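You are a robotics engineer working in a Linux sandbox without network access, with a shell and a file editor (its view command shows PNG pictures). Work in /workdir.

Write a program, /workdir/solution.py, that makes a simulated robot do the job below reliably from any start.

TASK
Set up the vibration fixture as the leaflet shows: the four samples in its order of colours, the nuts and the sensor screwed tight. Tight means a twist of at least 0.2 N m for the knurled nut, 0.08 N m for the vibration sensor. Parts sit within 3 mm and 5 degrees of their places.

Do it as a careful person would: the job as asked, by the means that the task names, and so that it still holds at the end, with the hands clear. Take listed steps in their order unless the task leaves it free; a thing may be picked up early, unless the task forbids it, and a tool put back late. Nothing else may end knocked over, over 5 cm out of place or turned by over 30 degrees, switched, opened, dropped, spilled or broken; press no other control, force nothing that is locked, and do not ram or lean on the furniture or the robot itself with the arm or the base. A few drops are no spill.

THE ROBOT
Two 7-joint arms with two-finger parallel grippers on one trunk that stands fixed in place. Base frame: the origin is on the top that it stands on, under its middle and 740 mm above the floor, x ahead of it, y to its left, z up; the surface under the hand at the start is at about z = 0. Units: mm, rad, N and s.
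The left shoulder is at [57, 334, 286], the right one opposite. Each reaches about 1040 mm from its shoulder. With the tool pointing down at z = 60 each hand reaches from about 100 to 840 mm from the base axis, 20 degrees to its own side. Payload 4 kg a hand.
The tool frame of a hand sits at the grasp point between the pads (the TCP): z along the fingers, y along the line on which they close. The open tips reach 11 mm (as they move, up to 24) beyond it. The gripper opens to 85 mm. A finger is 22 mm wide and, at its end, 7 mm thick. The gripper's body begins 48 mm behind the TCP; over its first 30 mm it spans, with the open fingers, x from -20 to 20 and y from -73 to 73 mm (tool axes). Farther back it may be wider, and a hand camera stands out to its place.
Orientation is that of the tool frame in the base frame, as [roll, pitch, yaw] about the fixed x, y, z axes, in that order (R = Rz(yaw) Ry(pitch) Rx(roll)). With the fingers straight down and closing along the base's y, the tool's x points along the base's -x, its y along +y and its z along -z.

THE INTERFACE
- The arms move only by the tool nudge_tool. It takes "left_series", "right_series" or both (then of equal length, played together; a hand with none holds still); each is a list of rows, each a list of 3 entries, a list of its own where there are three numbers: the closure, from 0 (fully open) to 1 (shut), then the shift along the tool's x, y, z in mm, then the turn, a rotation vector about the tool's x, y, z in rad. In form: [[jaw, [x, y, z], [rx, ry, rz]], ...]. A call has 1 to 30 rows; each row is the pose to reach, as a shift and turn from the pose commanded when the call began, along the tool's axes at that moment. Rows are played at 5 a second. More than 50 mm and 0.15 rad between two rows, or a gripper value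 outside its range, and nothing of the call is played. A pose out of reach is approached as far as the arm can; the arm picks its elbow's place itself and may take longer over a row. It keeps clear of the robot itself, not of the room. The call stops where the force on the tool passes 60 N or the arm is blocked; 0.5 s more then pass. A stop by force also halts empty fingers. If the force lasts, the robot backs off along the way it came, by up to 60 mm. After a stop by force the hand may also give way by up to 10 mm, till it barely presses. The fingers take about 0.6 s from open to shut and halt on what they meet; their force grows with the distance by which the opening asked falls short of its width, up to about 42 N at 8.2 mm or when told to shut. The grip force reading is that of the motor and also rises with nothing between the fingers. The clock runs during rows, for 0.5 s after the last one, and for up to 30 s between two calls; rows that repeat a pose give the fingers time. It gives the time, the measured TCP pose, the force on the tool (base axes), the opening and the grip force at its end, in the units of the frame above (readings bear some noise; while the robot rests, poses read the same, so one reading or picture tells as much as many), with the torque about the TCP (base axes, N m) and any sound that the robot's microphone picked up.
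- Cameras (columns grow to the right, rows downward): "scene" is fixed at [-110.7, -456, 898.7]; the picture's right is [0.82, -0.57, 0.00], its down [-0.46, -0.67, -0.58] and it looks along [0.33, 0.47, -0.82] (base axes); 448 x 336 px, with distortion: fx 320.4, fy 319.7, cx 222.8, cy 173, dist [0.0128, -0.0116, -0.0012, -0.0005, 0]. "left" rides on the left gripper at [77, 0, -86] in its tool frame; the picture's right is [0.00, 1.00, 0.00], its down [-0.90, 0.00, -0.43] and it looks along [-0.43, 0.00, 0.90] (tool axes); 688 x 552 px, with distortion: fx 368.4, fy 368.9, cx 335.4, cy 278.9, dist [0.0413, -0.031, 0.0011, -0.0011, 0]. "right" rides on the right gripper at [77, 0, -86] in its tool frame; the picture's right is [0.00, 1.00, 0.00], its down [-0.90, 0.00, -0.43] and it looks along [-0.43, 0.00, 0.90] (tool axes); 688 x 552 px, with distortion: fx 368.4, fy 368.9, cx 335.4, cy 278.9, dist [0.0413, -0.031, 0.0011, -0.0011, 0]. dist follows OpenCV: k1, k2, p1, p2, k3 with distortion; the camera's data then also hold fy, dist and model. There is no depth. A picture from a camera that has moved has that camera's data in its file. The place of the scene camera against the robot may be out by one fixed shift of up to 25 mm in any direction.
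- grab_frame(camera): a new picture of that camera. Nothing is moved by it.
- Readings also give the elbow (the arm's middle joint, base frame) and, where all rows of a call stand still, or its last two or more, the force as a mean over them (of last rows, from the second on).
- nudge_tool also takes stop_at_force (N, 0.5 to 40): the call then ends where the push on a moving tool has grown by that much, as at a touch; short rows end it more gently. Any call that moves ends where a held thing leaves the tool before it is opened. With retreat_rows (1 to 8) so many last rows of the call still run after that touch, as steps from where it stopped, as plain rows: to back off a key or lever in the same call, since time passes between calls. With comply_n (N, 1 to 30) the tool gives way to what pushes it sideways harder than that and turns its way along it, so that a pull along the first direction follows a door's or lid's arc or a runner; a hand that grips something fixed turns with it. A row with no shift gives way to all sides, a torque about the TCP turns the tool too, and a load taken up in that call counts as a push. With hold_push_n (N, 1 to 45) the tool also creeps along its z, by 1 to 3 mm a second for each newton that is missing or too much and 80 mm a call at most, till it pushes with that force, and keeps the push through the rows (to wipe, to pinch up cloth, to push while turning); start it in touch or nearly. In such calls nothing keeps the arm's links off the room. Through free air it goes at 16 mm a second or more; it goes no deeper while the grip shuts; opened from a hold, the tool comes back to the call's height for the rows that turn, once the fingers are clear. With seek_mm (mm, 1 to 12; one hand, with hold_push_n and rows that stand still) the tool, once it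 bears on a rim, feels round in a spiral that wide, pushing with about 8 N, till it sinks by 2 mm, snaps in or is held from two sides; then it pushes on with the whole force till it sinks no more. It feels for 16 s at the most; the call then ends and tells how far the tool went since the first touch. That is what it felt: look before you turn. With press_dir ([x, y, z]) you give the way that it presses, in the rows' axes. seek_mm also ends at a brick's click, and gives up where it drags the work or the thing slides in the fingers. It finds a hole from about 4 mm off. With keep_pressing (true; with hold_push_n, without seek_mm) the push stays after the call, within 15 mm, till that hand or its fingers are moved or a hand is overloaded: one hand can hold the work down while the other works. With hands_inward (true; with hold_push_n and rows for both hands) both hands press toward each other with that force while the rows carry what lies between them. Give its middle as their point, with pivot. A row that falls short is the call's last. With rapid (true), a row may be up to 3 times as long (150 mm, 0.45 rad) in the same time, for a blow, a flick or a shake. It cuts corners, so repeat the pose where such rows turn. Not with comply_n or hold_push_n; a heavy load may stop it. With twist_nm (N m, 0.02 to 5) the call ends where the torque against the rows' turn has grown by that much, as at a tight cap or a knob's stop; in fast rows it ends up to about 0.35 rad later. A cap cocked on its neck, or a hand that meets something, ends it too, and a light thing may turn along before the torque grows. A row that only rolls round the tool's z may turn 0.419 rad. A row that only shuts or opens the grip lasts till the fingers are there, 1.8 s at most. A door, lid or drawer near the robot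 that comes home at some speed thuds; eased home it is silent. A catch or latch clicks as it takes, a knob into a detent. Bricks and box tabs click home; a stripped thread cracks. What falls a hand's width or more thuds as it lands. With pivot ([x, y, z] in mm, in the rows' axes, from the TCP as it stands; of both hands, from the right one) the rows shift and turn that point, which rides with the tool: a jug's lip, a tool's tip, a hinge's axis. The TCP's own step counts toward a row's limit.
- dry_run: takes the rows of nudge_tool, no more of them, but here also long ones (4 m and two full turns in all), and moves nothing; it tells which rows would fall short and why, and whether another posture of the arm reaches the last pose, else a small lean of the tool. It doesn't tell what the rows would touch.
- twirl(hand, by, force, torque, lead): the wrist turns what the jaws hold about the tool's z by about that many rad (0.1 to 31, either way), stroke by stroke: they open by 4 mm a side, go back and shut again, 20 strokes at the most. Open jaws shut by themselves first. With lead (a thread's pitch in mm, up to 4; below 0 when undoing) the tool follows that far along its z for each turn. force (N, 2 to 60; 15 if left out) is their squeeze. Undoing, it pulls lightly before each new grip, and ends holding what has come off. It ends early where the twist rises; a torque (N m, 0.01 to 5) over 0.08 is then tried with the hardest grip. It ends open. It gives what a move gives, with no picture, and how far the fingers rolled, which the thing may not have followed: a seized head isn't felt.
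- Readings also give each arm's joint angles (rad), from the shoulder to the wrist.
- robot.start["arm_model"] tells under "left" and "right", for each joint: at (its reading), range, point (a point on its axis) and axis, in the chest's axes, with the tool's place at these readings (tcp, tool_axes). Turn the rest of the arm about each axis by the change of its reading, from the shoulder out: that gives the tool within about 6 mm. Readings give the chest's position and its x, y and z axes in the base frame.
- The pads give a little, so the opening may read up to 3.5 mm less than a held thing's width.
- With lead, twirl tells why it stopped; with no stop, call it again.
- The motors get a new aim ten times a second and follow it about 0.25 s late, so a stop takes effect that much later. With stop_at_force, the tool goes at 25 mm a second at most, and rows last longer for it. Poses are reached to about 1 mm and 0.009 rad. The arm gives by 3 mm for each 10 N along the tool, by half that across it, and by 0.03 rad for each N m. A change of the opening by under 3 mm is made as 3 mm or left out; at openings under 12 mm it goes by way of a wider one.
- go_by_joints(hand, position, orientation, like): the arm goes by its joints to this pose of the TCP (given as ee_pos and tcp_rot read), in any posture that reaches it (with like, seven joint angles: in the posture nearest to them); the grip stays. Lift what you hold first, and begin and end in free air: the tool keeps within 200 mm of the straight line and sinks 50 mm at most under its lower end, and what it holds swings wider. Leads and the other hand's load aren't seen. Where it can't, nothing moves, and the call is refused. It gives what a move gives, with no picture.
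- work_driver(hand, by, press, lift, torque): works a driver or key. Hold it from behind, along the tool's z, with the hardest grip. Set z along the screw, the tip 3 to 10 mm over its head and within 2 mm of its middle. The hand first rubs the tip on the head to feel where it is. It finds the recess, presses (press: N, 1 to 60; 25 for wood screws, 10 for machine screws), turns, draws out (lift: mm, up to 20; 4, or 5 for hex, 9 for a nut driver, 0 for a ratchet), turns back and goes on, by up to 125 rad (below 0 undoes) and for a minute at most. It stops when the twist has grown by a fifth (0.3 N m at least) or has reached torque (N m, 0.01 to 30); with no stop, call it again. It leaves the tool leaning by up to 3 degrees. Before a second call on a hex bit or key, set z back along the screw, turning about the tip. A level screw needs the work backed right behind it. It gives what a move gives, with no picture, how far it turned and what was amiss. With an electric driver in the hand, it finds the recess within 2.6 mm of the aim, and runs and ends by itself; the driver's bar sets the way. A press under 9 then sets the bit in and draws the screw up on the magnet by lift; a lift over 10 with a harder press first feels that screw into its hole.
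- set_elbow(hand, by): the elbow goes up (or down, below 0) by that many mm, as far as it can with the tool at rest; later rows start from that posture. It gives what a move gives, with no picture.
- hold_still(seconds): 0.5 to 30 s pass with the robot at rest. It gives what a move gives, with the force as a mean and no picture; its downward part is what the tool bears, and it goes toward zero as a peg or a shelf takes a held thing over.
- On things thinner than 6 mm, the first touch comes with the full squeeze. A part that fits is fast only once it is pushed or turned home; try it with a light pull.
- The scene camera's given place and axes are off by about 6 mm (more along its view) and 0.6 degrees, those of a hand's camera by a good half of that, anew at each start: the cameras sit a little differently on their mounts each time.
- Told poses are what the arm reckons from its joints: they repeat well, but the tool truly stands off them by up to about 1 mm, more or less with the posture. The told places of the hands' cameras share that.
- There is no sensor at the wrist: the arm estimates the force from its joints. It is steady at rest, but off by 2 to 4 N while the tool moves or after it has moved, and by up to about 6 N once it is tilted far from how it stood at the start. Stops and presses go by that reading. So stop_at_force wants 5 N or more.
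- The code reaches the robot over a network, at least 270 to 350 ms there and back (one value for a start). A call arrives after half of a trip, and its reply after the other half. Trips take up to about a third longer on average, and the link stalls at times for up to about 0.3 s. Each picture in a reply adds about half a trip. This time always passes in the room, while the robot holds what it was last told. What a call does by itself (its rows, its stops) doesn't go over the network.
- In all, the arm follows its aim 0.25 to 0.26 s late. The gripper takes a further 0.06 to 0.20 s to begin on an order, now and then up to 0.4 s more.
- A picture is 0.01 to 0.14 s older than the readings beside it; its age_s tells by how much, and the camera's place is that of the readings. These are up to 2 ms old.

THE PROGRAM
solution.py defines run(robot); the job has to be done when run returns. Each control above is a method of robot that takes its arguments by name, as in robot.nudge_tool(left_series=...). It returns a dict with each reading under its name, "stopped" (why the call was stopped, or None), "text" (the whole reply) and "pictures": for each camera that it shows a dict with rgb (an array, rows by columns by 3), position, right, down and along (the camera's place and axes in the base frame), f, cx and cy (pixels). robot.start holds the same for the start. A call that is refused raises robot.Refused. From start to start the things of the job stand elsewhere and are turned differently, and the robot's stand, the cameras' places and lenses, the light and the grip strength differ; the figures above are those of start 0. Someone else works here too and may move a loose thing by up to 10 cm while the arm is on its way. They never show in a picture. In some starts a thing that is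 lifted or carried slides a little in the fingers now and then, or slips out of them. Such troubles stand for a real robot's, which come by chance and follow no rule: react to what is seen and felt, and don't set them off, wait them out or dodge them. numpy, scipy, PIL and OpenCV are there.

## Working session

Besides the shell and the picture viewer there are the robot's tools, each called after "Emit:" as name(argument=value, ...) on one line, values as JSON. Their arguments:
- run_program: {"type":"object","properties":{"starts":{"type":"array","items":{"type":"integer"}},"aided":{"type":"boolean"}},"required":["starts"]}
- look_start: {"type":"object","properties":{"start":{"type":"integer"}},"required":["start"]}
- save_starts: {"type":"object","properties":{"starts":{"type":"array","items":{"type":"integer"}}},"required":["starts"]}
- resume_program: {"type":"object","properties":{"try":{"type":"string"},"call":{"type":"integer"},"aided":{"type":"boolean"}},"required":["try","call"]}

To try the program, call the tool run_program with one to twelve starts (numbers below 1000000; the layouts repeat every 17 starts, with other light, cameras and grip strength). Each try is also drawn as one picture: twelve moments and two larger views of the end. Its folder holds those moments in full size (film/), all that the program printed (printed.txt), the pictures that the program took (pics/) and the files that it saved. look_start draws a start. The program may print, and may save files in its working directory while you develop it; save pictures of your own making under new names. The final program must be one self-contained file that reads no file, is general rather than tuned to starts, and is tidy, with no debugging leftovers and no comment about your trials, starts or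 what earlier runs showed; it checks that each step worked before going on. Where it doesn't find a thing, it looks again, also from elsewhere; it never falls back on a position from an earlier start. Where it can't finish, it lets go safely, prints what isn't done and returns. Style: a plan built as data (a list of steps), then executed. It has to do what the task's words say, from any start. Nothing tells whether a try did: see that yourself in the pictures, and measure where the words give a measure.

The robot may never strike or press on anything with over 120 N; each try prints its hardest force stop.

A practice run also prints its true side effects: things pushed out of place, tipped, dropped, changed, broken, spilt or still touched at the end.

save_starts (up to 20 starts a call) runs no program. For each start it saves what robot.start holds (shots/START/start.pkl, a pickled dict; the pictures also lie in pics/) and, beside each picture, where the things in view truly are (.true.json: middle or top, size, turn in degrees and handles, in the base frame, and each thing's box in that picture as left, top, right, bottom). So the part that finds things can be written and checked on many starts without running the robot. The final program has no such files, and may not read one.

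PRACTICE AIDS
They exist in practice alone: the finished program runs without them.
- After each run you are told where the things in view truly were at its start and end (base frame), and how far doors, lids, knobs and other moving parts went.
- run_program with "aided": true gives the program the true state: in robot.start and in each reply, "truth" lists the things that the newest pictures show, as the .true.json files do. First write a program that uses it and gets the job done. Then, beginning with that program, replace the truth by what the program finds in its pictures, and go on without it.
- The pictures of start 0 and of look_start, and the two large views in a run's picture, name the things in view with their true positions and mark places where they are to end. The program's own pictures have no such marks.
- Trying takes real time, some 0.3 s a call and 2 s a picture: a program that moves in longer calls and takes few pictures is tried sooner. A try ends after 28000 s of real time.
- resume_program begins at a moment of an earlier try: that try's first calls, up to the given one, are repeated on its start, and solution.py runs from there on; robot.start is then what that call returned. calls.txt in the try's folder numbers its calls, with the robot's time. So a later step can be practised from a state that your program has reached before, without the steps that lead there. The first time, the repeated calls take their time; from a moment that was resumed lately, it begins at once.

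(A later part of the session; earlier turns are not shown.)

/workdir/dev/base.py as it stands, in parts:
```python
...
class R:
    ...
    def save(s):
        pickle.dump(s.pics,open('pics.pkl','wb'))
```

View /workdir/dev/m1.png

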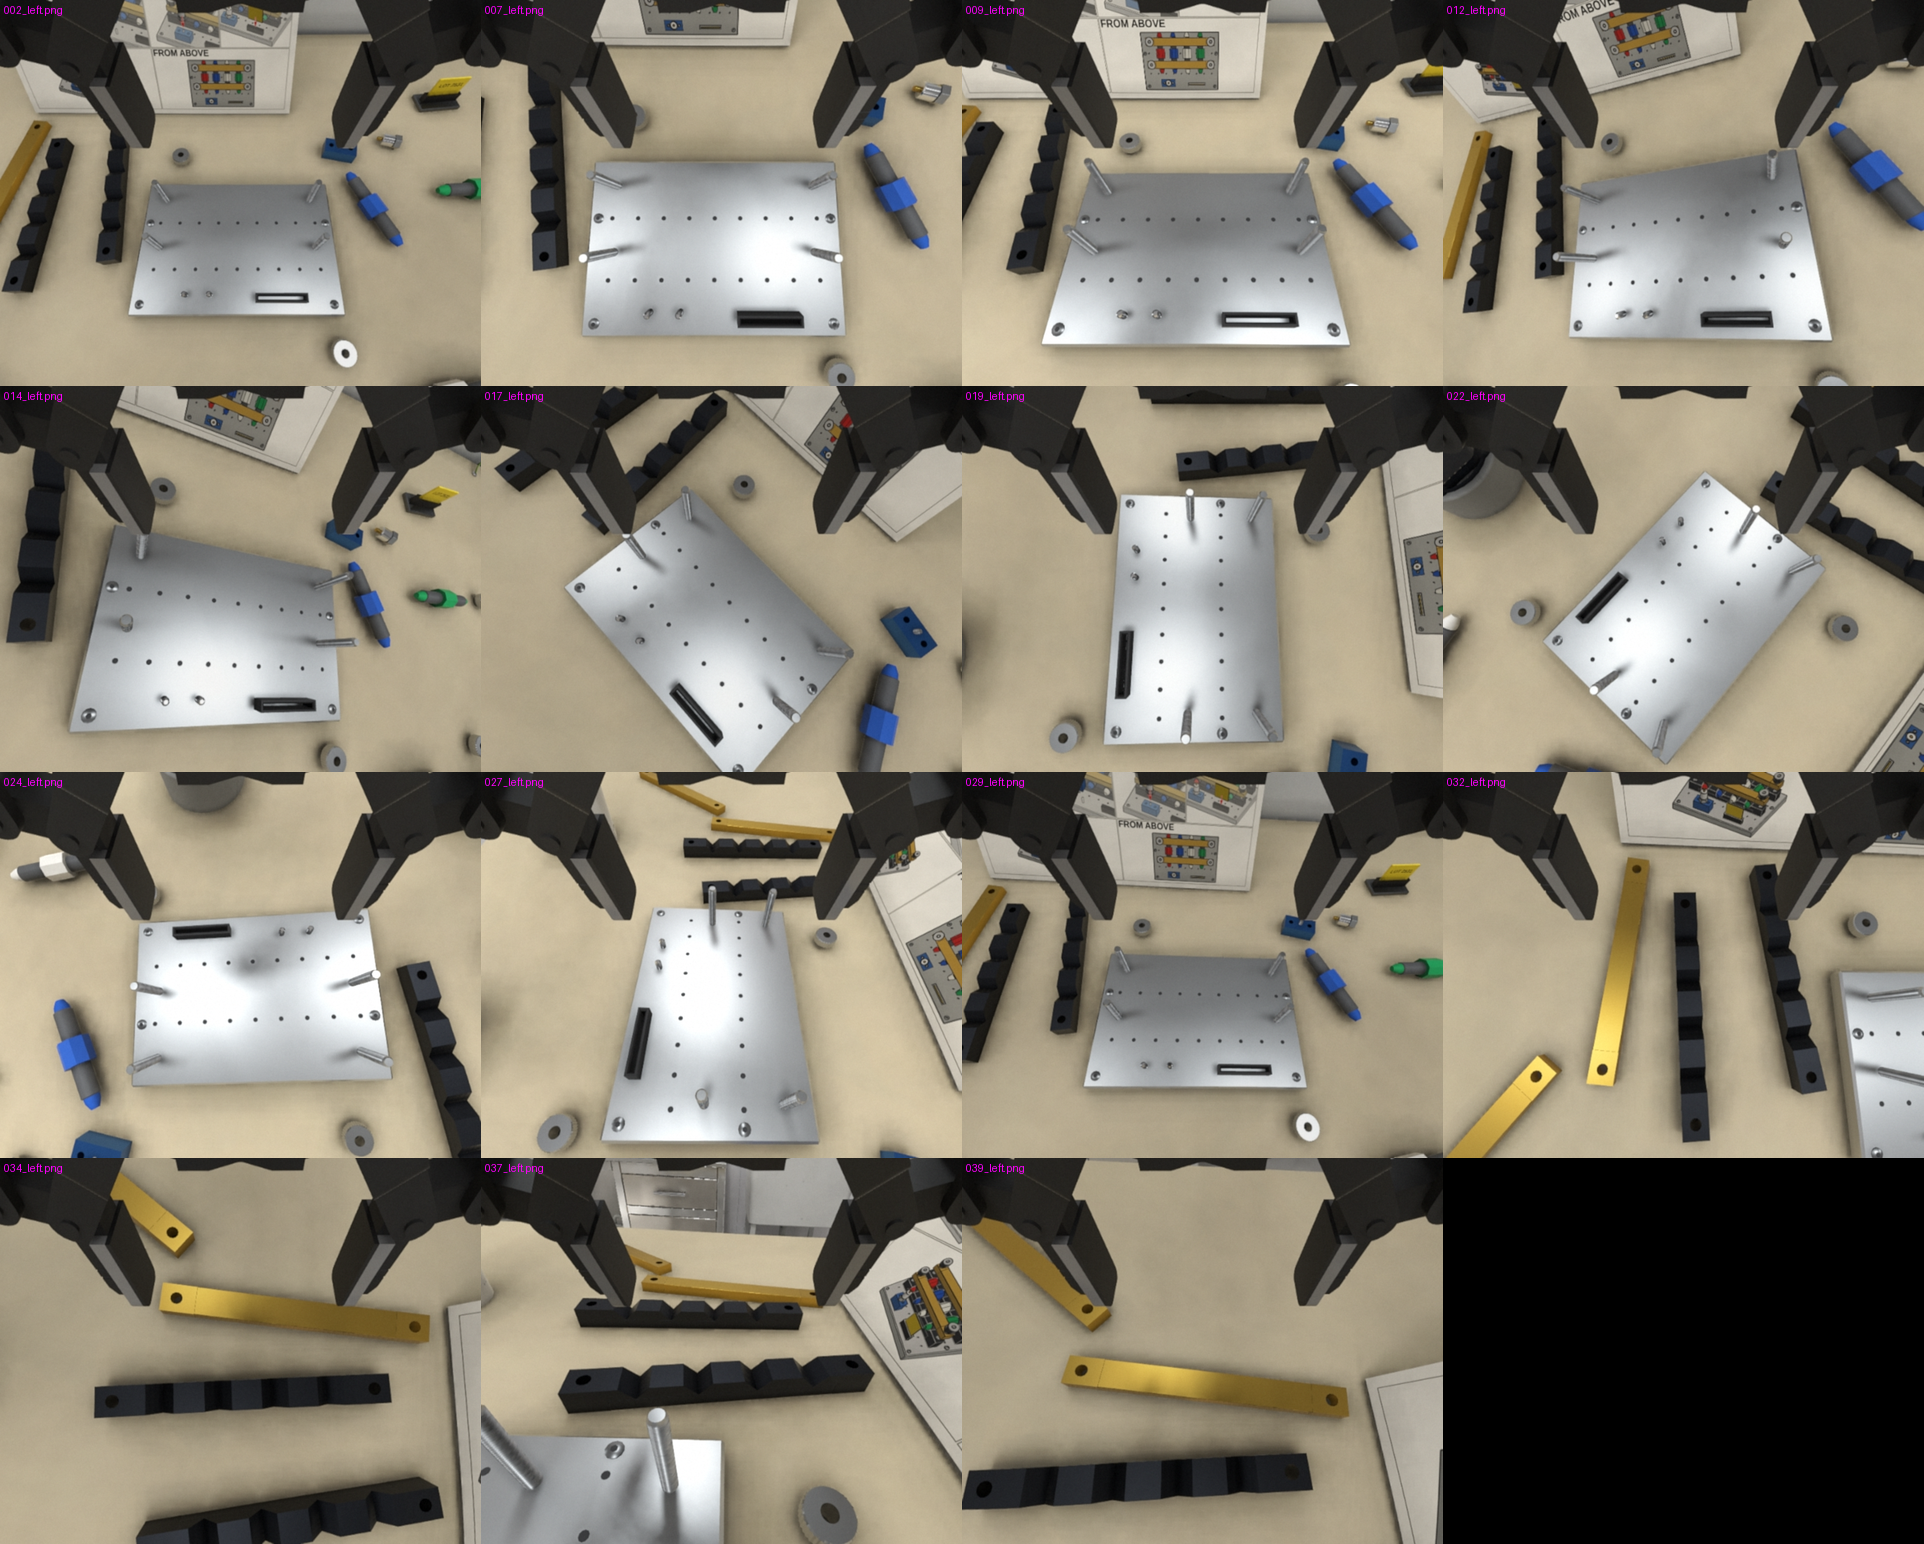

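```bash
cd /workdir; cat > dev/cal0.py <<'E'
import pickle,cv2,numpy as np
from scipy.spatial.transform import Rotation as Rot
from scipy.optimize import least_squares
np.set_printoptions(precision=2,suppress=True,linewidth=200)
P=pickle.load(open('runs/004_start10/pics.pkl','rb'))
def cam(p,m):
    R=np.array([p['right'],p['down'],p['along']]).T
    return np.array(p['position'])+R@m[:3], R@Rot.from_rotvec(m[3:6]).as_matrix()
def proj(p,m,X):
    c,R=cam(p,m); Y=(np.atleast_2d(X)-c)@R; x=Y[:,0]/Y[:,2]; y=Y[:,1]/Y[:,2]
    k1,k2,p1,p2,k3=p['dist']; r2=x*x+y*y; k=1+k1*r2+k2*r2*r2
    return np.stack([p['f']*(x*k+2*p1*x*y+p2*(r2+2*x*x))+p['cx'],p['fy']*(y*k+p1*(r2+2*y*y)+2*p2*x*y)+p['cy']],1)
def dots(p):
    g=cv2.cvtColor(p['rgb'],cv2.COLOR_RGB2GRAY).astype(np.float32)
    bg=cv2.morphologyEx(cv2.GaussianBlur(g,(0,0),.8),cv2.MORPH_CLOSE,cv2.getStructuringElement(cv2.MORPH_ELLIPSE,(15,15)))
    d=1-g/(bg+1)
    n,l,st,ce=cv2.connectedComponentsWithStats(((d>.25)&(bg>70)).astype(np.uint8))
    out=[]
    for i in range(1,n):
        x,y,w,h,a=st[i]
        if 5<a<120 and max(w,h)<14 and a>.55*w*h and x>2 and y>2:
            s=np.clip(d[y-2:y+h+2,x-2:x+w+2]-.1,0,1); yy,xx=np.mgrid[:s.shape[0],:s.shape[1]]
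            out.append([x-2+(s*xx).sum()/s.sum(),y-2+(s*yy).sum()/s.sum()])
    return np.array(out)
def holes(q):
    H=np.array([[u,v*q[4],0] for u in(0,q[5]) for v in range(-4,5)])
    return H@Rot.from_euler('z',q[3]).as_matrix().T+q[:3]
res={}
for hand in('left','right'):
    V=[p for p in P if p['hand']==hand and p['tag']=='plate']
    D=[dots(p) for p in V]
    x=np.r_[np.zeros(6),305,30,16,0,25,-57.]
    if hand=='left':
        c,R=cam(V[1],x[:6]); r=np.c_[(D[1]-[V[1]['cx'],V[1]['cy']])/V[1]['f'],np.ones(len(D[1]))]@R.T
        print((c+r*((16-c[2])/r[:,2:])).round()[:,:2].tolist())
    else: x[6:]=res['left'][6:]
    for gate in(14,10,5,2,1.5):
        M=[]
        for p,d in zip(V,D):
            u=proj(p,x[:6],holes(x[6:])); dd=np.linalg.norm(u[:,None]-d[None],axis=2); j=dd.argmin(1); ok=dd.min(1)<gate
            M.append((ok,d[j[ok]]))
        f=lambda x:np.concatenate([(proj(p,x[:6],holes(x[6:]))[ok]-d).ravel() for p,(ok,d) in zip(V,M)])
        s=least_squares(f,x,loss='soft_l1'); x=s.x
    print(hand,[m[0].sum() for m in M],'rms',np.sqrt((f(x)**2).mean()),x[:3],np.degrees(x[3:6]),x[6:9],np.degrees(x[9]),x[10:])
    print([ (proj(p,x[:6],holes(x[6:]))[ok]-d).mean(0).round(2).tolist() for p,(ok,d) in zip(V,M) if ok.any()])
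    res[hand]=x
pickle.dump(res,open('dev/cal0.pkl','wb'))
E
python3 dev/cal0.py
```

```text
[[204.0, -60.0], [210.0, -27.0], [239.0, -50.0], [240.0, -24.0], [240.0, 1.0], [240.0, 26.0], [240.0, 51.0], [240.0, 76.0], [240.0, 102.0], [239.0, 127.0], [239.0, 153.0], [255.0, 192.0], [298.0, -49.0], [298.0, -24.0], [298.0, 1.0], [298.0, 26.0], [298.0, 51.0], [298.0, 76.0], [298.0, 102.0], [298.0, 127.0], [298.0, 152.0], [318.0, -71.0], [333.0, -50.0], [334.0, -41.0], [335.0, -54.0], [337.0, -52.0], [379.0, 292.0], [410.0, 246.0], [428.0, -179.0], [488.0, 176.0], [500.0, 55.0], [500.0, 85.0], [505.0, 32.0], [505.0, 125.0], [510.0, 99.0], [526.0, 37.0], [526.0, 48.0], [526.0, 59.0], [526.0, 126.0], [531.0, 53.0], [540.0, 46.0], [540.0, 127.0], [542.0, -28.0]]
left [np.int64(16), np.int64(16), np.int64(16), np.int64(16), np.int64(16), np.int64(16), np.int64(16), np.int64(16), np.int64(16), np.int64(16), np.int64(16)] rms 0.1702326936527567 [-1.59  0.02 -1.69] [-0.24  0.15 -0.21] [299.08  25.2   18.49] 0.26500495896670206 [ 24.99 -57.96]
[[0.15, -0.19], [-0.25, -0.17], [0.0, 0.01], [0.09, -0.26], [-0.02, 0.36], [0.08, 0.22], [-0.17, 0.08], [0.05, -0.06], [-0.01, 0.0], [0.17, -0.17], [-0.09, 0.21]]
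right [np.int64(16), np.int64(16), np.int64(16), np.int64(16), np.int64(16), np.int64(16), np.int64(16), np.int64(16), np.int64(16), np.int64(16), np.int64(16)] rms 0.15463128692188116 [ 1.26  3.73 -1.55] [-0.15  0.3   0.17] [299.26  25.25  18.02] -0.06941159318649384 [ 25.05 -58.12]
[[-0.14, -0.02], [-0.05, -0.02], [0.12, -0.16], [-0.01, 0.11], [-0.23, 0.12], [-0.07, -0.02], [0.1, -0.22], [-0.15, 0.3], [0.02, -0.04], [0.17, -0.02], [0.26, -0.02]]
```

```bash
cd /workdir; sed -i 's/305,30,16,0,25,-57\./299,51,18,0,25,-58./; /if hand==.left.:/,+2c\    if hand=="left": pass' dev/cal0.py; python3 dev/cal0.py | grep rms | sed 's/np.int64//g'
cat > dev/g0.py <<'E'
import sys,io,contextlib
with contextlib.redirect_stdout(io.StringIO()): exec(open('dev/cal0.py').read())
from PIL import Image,ImageDraw
def crop(p,X,half=30,z=6,m=None):
    m=res[p['hand']][:6]
    u=proj(p,m,X)[0]; x0,y0=int(u[0])-half,int(u[1])-half
    im=Image.fromarray(p['rgb']).crop((x0,y0,x0+2*half,y0+2*half)).resize((2*half*z,2*half*z),Image.BICUBIC)
    return im,(lambda Y:(proj(p,m,Y)-[x0,y0]+.5)*z)
def plate(X,h='left'):
    q=res[h][6:]; return np.atleast_2d(X)@Rot.from_euler('z',q[3]).as_matrix().T+[q[0],q[1],q[2]]
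def sheet(ims,out,cols):
    w,h=ims[0].size; W=Image.new('RGB',(w*cols,h*((len(ims)+cols-1)//cols)))
    for i,im in enumerate(ims): W.paste(im,((i%cols)*w,(i//cols)*h))
    W.save(out)
def ortho(p,z,u0,u1,v0,v1,s,gain=1,grid=5):
    vv,uu=np.meshgrid(np.arange(v1,v0,-1/s),np.arange(u1,u0,-1/s))
    X=plate(np.c_[uu.ravel(),vv.ravel(),np.full(uu.size,z)],p['hand'])
    q=proj(p,res[p['hand']][:6],X).astype(np.float32).reshape(*uu.shape,2)
    a=cv2.remap(p['rgb'],q[...,0],q[...,1],cv2.INTER_CUBIC)
    im=Image.fromarray(np.clip(a*float(gain),0,255).astype(np.uint8)); d=ImageDraw.Draw(im)
    for u in range(int(np.ceil(u0/grid))*grid,int(u1),grid):
        for v in range(int(np.ceil(v0/grid))*grid,int(v1),grid):
            x,y=(v1-v)*s,(u1-u)*s; d.point([(x,y),(x+1,y),(x,y+1),(x-1,y),(x,y-1)],fill=(255,0,0))
        d.text((0,(u1-u)*s-5),str(u),fill=(0,0,255))
    for v in range(int(np.ceil(v0/10))*10,int(v1),10): d.text(((v1-v)*s-6,0),str(v),fill=(0,0,255))
    return im
E
cat > dev/t.py <<'E'
exec(open('dev/g0.py').read())
ims=[ortho(P[i],0,-115,70,-130,130,3.7,grid=10) for i in(1,8,2,9)]
sheet(ims,'dev/m1.png',2)
E
python3 dev/t.py
```

```text
left [(18), (18), (18), (18), (18), (18), (18), (18), (18), (18), (18)] rms 0.17232244542398964 [-1.58  0.08 -1.53] [-0.22  0.14 -0.13] [298.97  50.16  18.5 ] 0.18475223190063628 [ 24.97 -57.93]
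right [(18), (18), (18), (18), (18), (18), (18), (18), (18), (18), (18)] rms 0.15525075169283312 [ 1.22  3.7  -1.13] [-0.14  0.3   0.23] [299.28  50.28  18.03] -0.12424121180388402 [ 25.02 -58.03]
```

View /workdir/dev/m1.png

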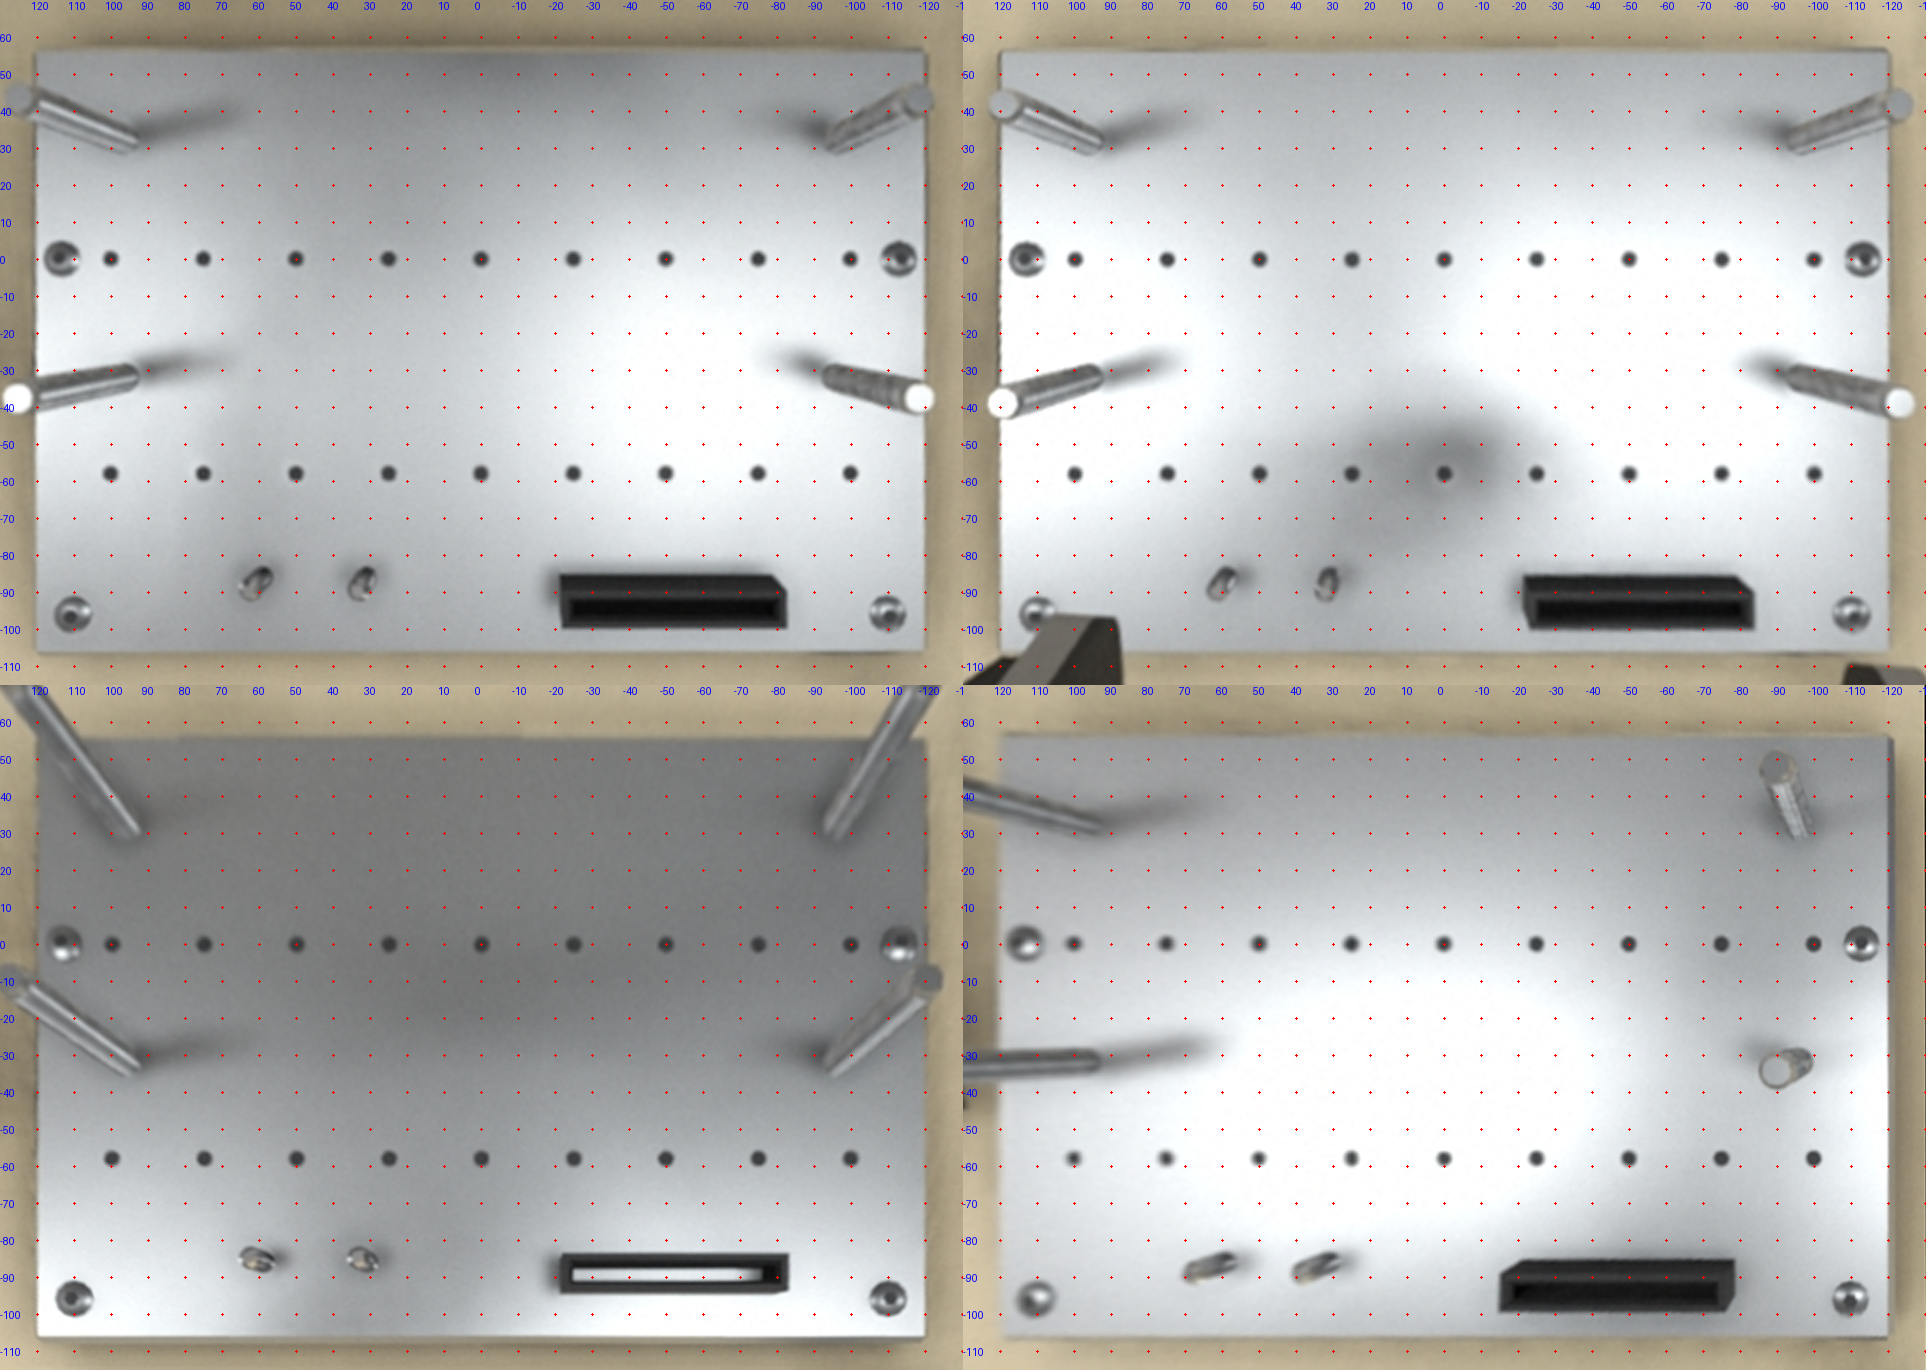

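```bash
cd /workdir; cat > dev/t.py <<'E'
import pickle,numpy as np
from scipy.spatial.transform import Rotation as Rot
np.set_printoptions(precision=3,suppress=True,linewidth=200)
for s in (0,2):
  st=pickle.load(open(f'shots/{s}/start.pkl','rb'))
  for h in('left','right'):
    m=st['arm_model'][h]; R=np.eye(3); t=np.zeros(3); P=[];A=[]
    for i in range(7):
        p=np.array(m['point'][i]);a=np.array(m['axis'][i]);a/=np.linalg.norm(a)
        P.append(R@p+t);A.append(R@a)
        Ri=Rot.from_rotvec(-a*m['at'][i]).as_matrix()
        t=t+R@(p-Ri@p);R=R@Ri
    print(h,np.array(P).round(0).tolist(),np.array(A).round(2).tolist(),R@m['tcp']+t,(R@np.array(m['tool_axes']).T).round(2).tolist())
for s in range(17):
    st=pickle.load(open(f'shots/{s}/start.pkl','rb')); print(s,st['left_joint angles'],st['right_joint angles'],st['chest position'])
E
python3 dev/t.py
python3 - <<'E'
from PIL import Image
W=Image.new('RGB',(896*2,672*2))
for i,s in enumerate([8,13,1,16]):
    W.paste(Image.open(f'/workdir/shots/{s}/pics/000_scene.png').resize((896,672),Image.LANCZOS),((i%2)*896,(i//2)*672))
W.save('/workdir/dev/m1.png')
E
```

```text
left [[60.0, 330.0, -128.0], [60.0, 335.0, 0.0], [60.0, 342.0, 210.0], [60.0, 335.0, 421.0], [60.0, 329.0, 629.0], [60.0, 329.0, 735.0], [60.0, 329.0, 903.0]] [[0.0, 0.0, -1.0], [0.0, 1.0, 0.0], [0.0, -0.0, 1.0], [0.0, 1.0, 0.0], [-0.0, -0.0, 1.0], [0.0, 1.0, 0.0], [-0.0, 0.0, 1.0]] [  59.831  328.59  1044.658] [[-1.0, -0.0, -0.0], [0.0, -1.0, 0.0], [-0.0, 0.0, 1.0]]
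right [[60.0, -330.0, -128.0], [60.0, -335.0, 0.0], [60.0, -342.0, 210.0], [60.0, -335.0, 421.0], [60.0, -329.0, 629.0], [60.0, -329.0, 735.0], [60.0, -329.0, 903.0]] [[0.0, 0.0, 1.0], [-0.0, 1.0, 0.0], [-0.0, 0.0, -1.0], [0.0, 1.0, 0.0], [-0.0, 0.0, -1.0], [0.0, 1.0, 0.0], [0.0, 0.0, -1.0]] [  60.003 -328.724 1044.674] [[-1.0, -0.0, -0.0], [0.0, -1.0, -0.0], [-0.0, -0.0, 1.0]]
left [[60.0, 330.0, -128.0], [60.0, 335.0, 0.0], [60.0, 342.0, 210.0], [60.0, 335.0, 421.0], [60.0, 329.0, 629.0], [60.0, 329.0, 735.0], [60.0, 329.0, 903.0]] [[0.0, 0.0, -1.0], [-0.0, 1.0, 0.0], [-0.0, 0.0, 1.0], [0.0, 1.0, 0.0], [-0.0, 0.0, 1.0], [-0.0, 1.0, -0.0], [-0.0, 0.0, 1.0]] [  59.755  328.607 1044.651] [[-1.0, 0.0, -0.0], [-0.0, -1.0, 0.0], [-0.0, 0.0, 1.0]]
right [[60.0, -330.0, -128.0], [60.0, -335.0, 0.0], [60.0, -342.0, 210.0], [60.0, -335.0, 421.0], [60.0, -329.0, 629.0], [60.0, -329.0, 735.0], [60.0, -329.0, 903.0]] [[0.0, 0.0, 1.0], [0.0, 1.0, 0.0], [-0.0, 0.0, -1.0], [0.0, 1.0, 0.0], [-0.0, 0.0, -1.0], [0.0, 1.0, -0.0], [-0.0, -0.0, -1.0]] [  59.98  -328.646 1044.689] [[-1.0, -0.0, 0.0], [0.0, -1.0, 0.0], [0.0, 0.0, 1.0]]
0 [-0.661, 0.464, -1.501, 1.525, 0.463, 1.58, 2.316] [-0.257, 0.255, -0.829, 1.438, 0.188, 1.527, 2.576] [0.0, -0.0, 285.9]
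1 [-0.068, 0.147, -0.449, 1.55, 0.065, 1.461, 2.759] [-0.298, 0.545, -0.935, 1.45, 0.44, 1.368, 2.485] [-0.2, -0.0, 285.9]
2 [0.597, 0.529, -0.202, 0.937, 0.101, 1.682, 2.382] [-1.51, 0.403, 0.082, 1.412, -0.033, 1.326, -1.548] [-0.1, -0.3, 285.8]
3 [-0.04, 0.222, -0.524, 1.541, 0.112, 1.408, 2.653] [-0.204, 0.298, -0.843, 1.405, 0.22, 1.531, 2.52] [-0.1, -0.1, 285.9]
4 [0.187, 0.396, -0.496, 1.468, 0.187, 1.323, 2.443] [-0.749, 0.3, -1.358, 1.525, 0.295, 1.55, 2.538] [0.0, 0.1, 285.7]
5 [-0.728, 0.469, -1.557, 1.552, 0.469, 1.581, 2.32] [-0.29, 0.539, -0.925, 1.443, 0.431, 1.37, 2.491] [0.0, 0.1, 285.7]
6 [-0.546, 0.597, -1.03, 1.466, 0.513, 1.368, 2.632] [0.34, 0.41, -0.386, 1.21, 0.15, 1.548, 2.44] [0.2, -0.2, 285.8]
7 [0.22, 0.398, -0.482, 1.401, 0.183, 1.386, 2.44] [-0.628, 0.588, -1.395, 1.401, 0.578, 1.614, 2.436] [-0.0, -0.0, 285.9]
8 [0.541, 0.19, 0.953, 1.504, -0.154, 1.525, -2.731] [0.798, 0.384, -0.003, 1.506, 0.002, 1.253, 2.339] [0.1, 0.1, 285.8]
9 [-0.497, 0.602, -1.243, 1.45, 0.569, 1.489, 2.409] [0.183, 0.421, -0.532, 1.461, 0.216, 1.318, 2.41] [0.1, -0.0, 285.7]
10 [-0.065, 0.218, -0.555, 1.518, 0.117, 1.436, 2.648] [-0.314, 0.339, -0.979, 1.532, 0.283, 1.419, 2.461] [-0.1, 0.1, 285.7]
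11 [0.394, 0.401, -0.304, 1.15, 0.119, 1.606, 2.47] [-0.895, 0.702, -1.618, 1.672, 0.702, 1.524, 2.365] [-0.2, 0.1, 285.8]
12 [-0.703, 0.513, -1.513, 1.689, 0.517, 1.44, 2.265] [-0.311, 0.276, -0.887, 1.539, 0.215, 1.428, 2.552] [0.1, 0.0, 285.9]
13 [-0.056, 0.298, -0.611, 1.618, 0.175, 1.281, 2.557] [-0.215, 0.302, -0.833, 1.51, 0.225, 1.426, 2.515] [-0.2, 0.2, 285.7]
14 [-0.318, 0.38, -0.721, 1.494, 0.255, 1.361, 2.721] [-0.024, 0.347, -0.709, 1.417, 0.225, 1.459, 2.461] [0.1, -0.1, 285.7]
15 [0.562, 0.506, -0.22, 1.019, 0.106, 1.628, 2.393] [-0.014, 0.456, 0.648, 1.405, -0.274, 1.37, -2.475] [0.1, -0.0, 285.8]
16 [-0.442, 0.501, -1.049, 1.442, 0.433, 1.447, 2.536] [0.398, 0.192, -0.318, 1.532, 0.059, 1.428, 2.424] [-0.1, -0.0, 285.9]
```

View /workdir/dev/m1.png

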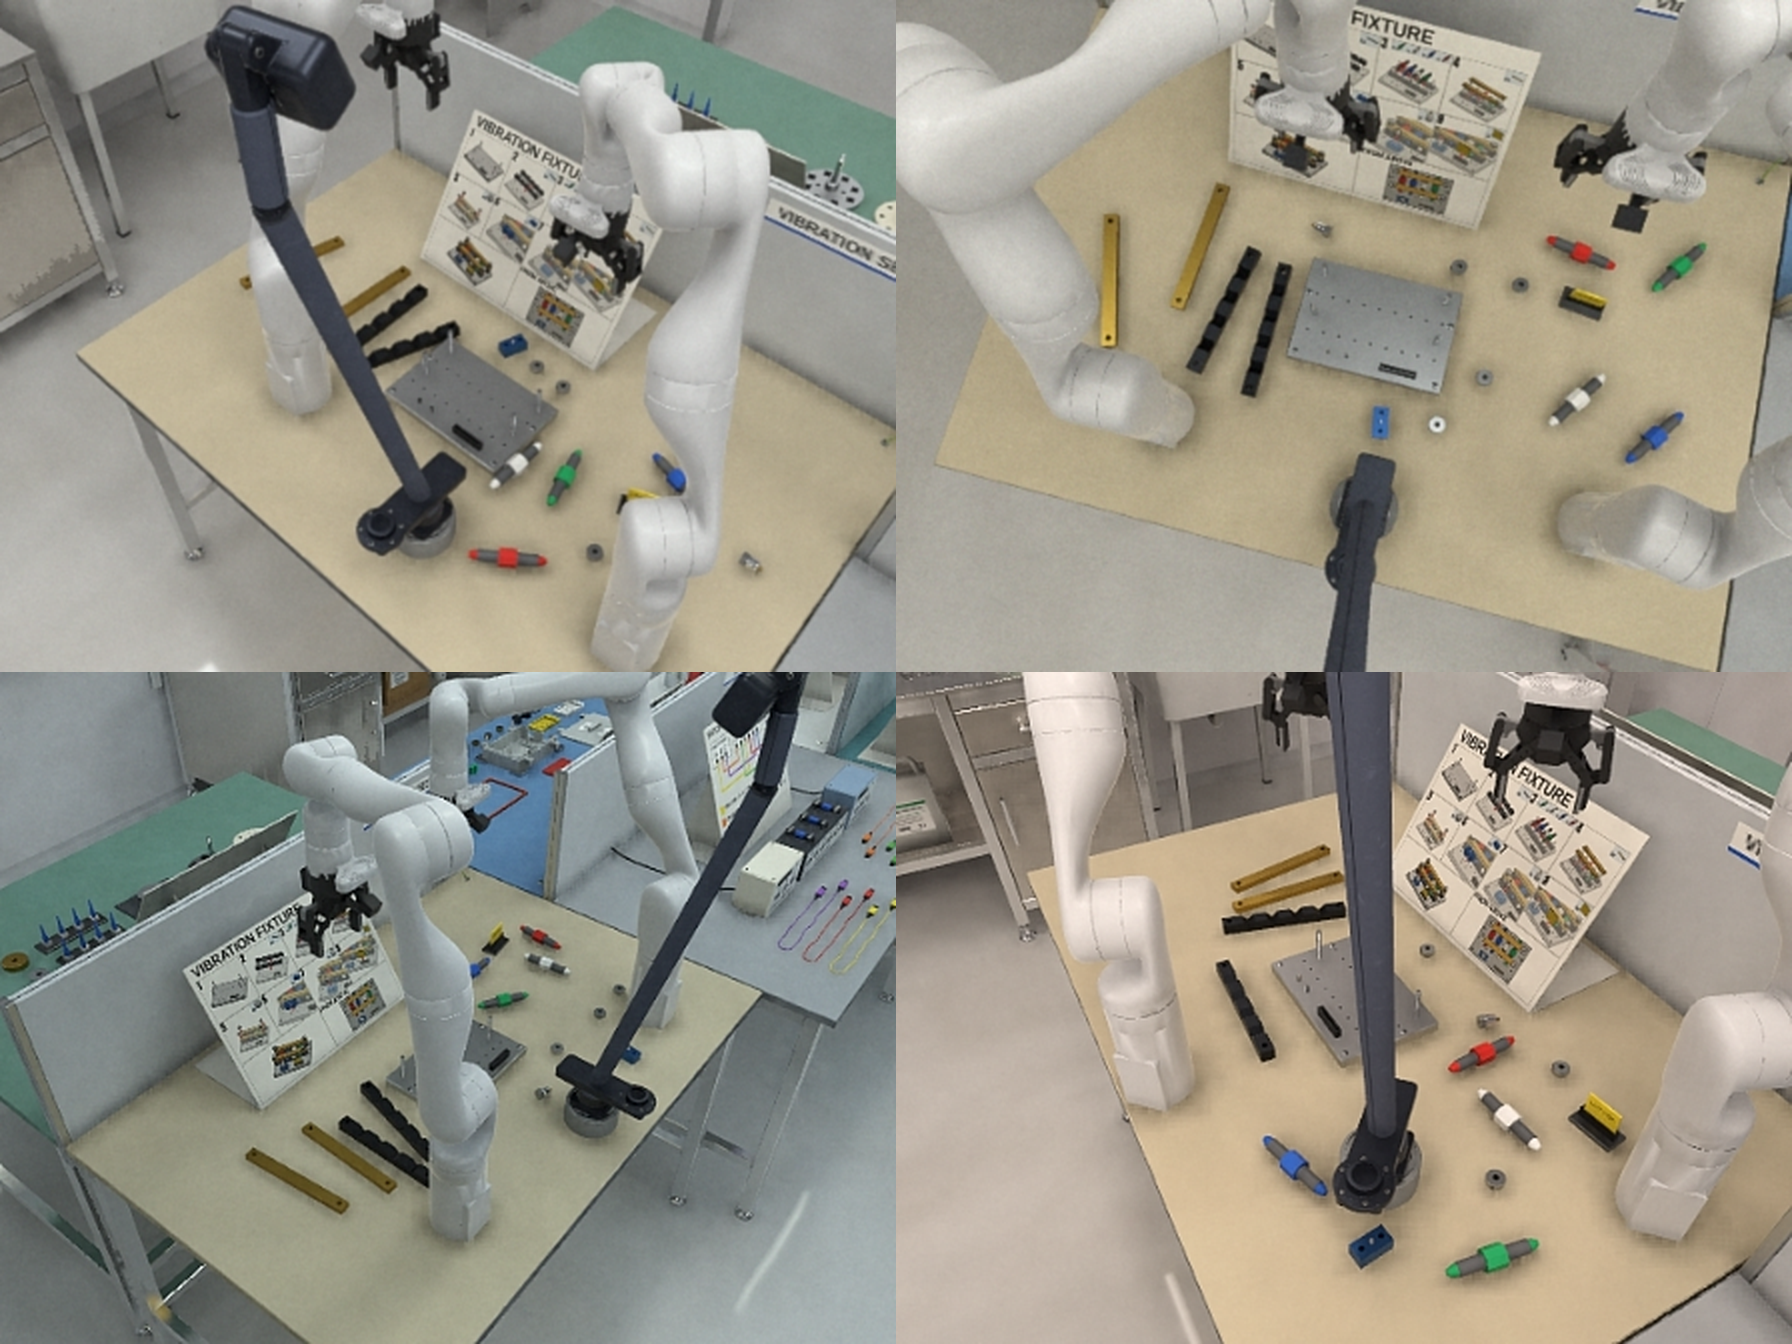

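```bash
cd /workdir; cat > dev/t.py <<'E'
import pickle,numpy as np
np.set_printoptions(precision=0,suppress=True,linewidth=200)
C={s:pickle.load(open(f'shots/{s}/start.pkl','rb'))['pictures']['scene'] for s in(8,1,16,13)}
def tri(obs):
    A=np.zeros((3,3));b=np.zeros(3)
    for s,(x,y) in obs.items():
        p=C[s];d=p['right']*(x/2-p['cx'])/p['f']+p['down']*(y/2-p['cy'])/p['f']+p['along'];d/=np.linalg.norm(d)
        M=np.eye(3)-np.outer(d,d);A+=M;b+=M@p['position']
    return np.linalg.solve(A,b)
print('top joint',tri({8:(270,212),1:(768,118)}))
print('mast foot',tri({8:(425,492),1:(603,410),16:(486,458)}))
print('bracket front',tri({8:(452,462),1:(565,393),16:(502,411),13:(481,458)}))
print('disc',tri({8:(380,522),1:(638,425),16:(464,500),13:(454,570)}))
print('head',tri({8:(315,80),1:(738,38)}))
print('partition top-left corner', tri({1:(8,330),8:(392,20)}))
E
python3 dev/t.py
python3 - <<'E'
from PIL import Image
W=Image.new('RGB',(344*6,276*3))
for s in range(17):
    W.paste(Image.open(f'/workdir/shots/{s}/pics/000_{"right" if s in(6,8,16) else "left"}.png').rotate(180).crop((150,60,650,460)).resize((344,276),Image.LANCZOS),((s%6)*344,(s//6)*276))
W.save('/workdir/dev/m1.png')
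E
```

```text
top joint [-158.  -15.  718.]
mast foot [ 6. -9. 93.]
bracket front [77. -2. 93.]
disc [-72.   1. 110.]
head [-97. -15. 808.]
partition top-left corner [667. 652. 339.]
```

View /workdir/dev/m1.png

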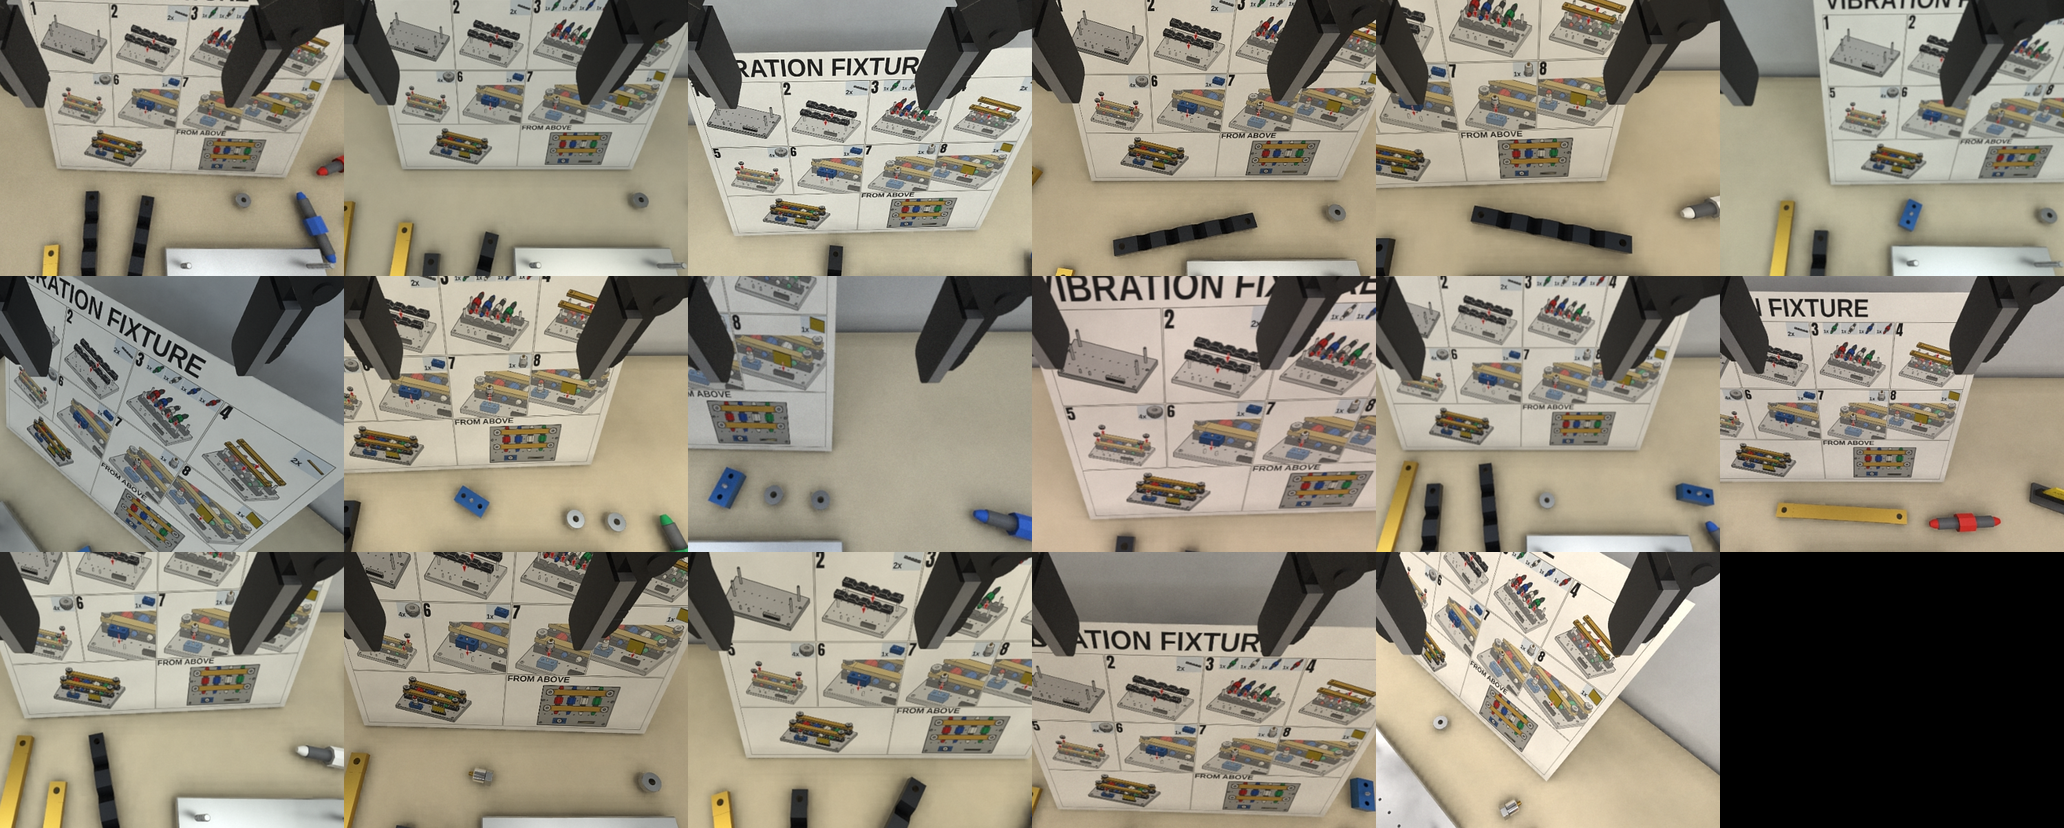

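```bash
cd /workdir; cat > dev/t.py <<'E'
exec(open('dev/g0.py').read())
import itertools
ims=[]
for p in [p for p in P if p['tag']=='jaw']:
    rd=p['reading']; w=rd['right_grip_width']; R=Rot.from_euler('xyz',rd['right_tcp_rot']).as_matrix(); t=np.array(rd['right_ee_pos'])
    im=Image.fromarray((255*(p['rgb']/255.)**.55).astype(np.uint8)).crop((0,250,688,552)).resize((963,423),Image.BICUBIC); d=ImageDraw.Draw(im)
    tip=-32.5+np.sqrt(57.15**2-(w/2-4.9)**2)
    for s in(1,-1):
        C=np.array(list(itertools.product((-11,11),(s*w/2,s*(w/2+7)),(tip-37.5,tip))))
        u=(proj(p,res['right'][:6],C@R.T+t)-[0,250]+.5)*1.4
        for i in range(8):
            for j in range(i):
                if bin(i^j).count('1')==1: d.line([tuple(u[i]),tuple(u[j])],fill=(255,0,0))
    d.text((5,5),f'{w} {tip:.1f}',fill=(255,0,0)); ims.append(im)
sheet(ims,'dev/m1.png',2)
E
python3 dev/t.py
```

```text
(no output)
```

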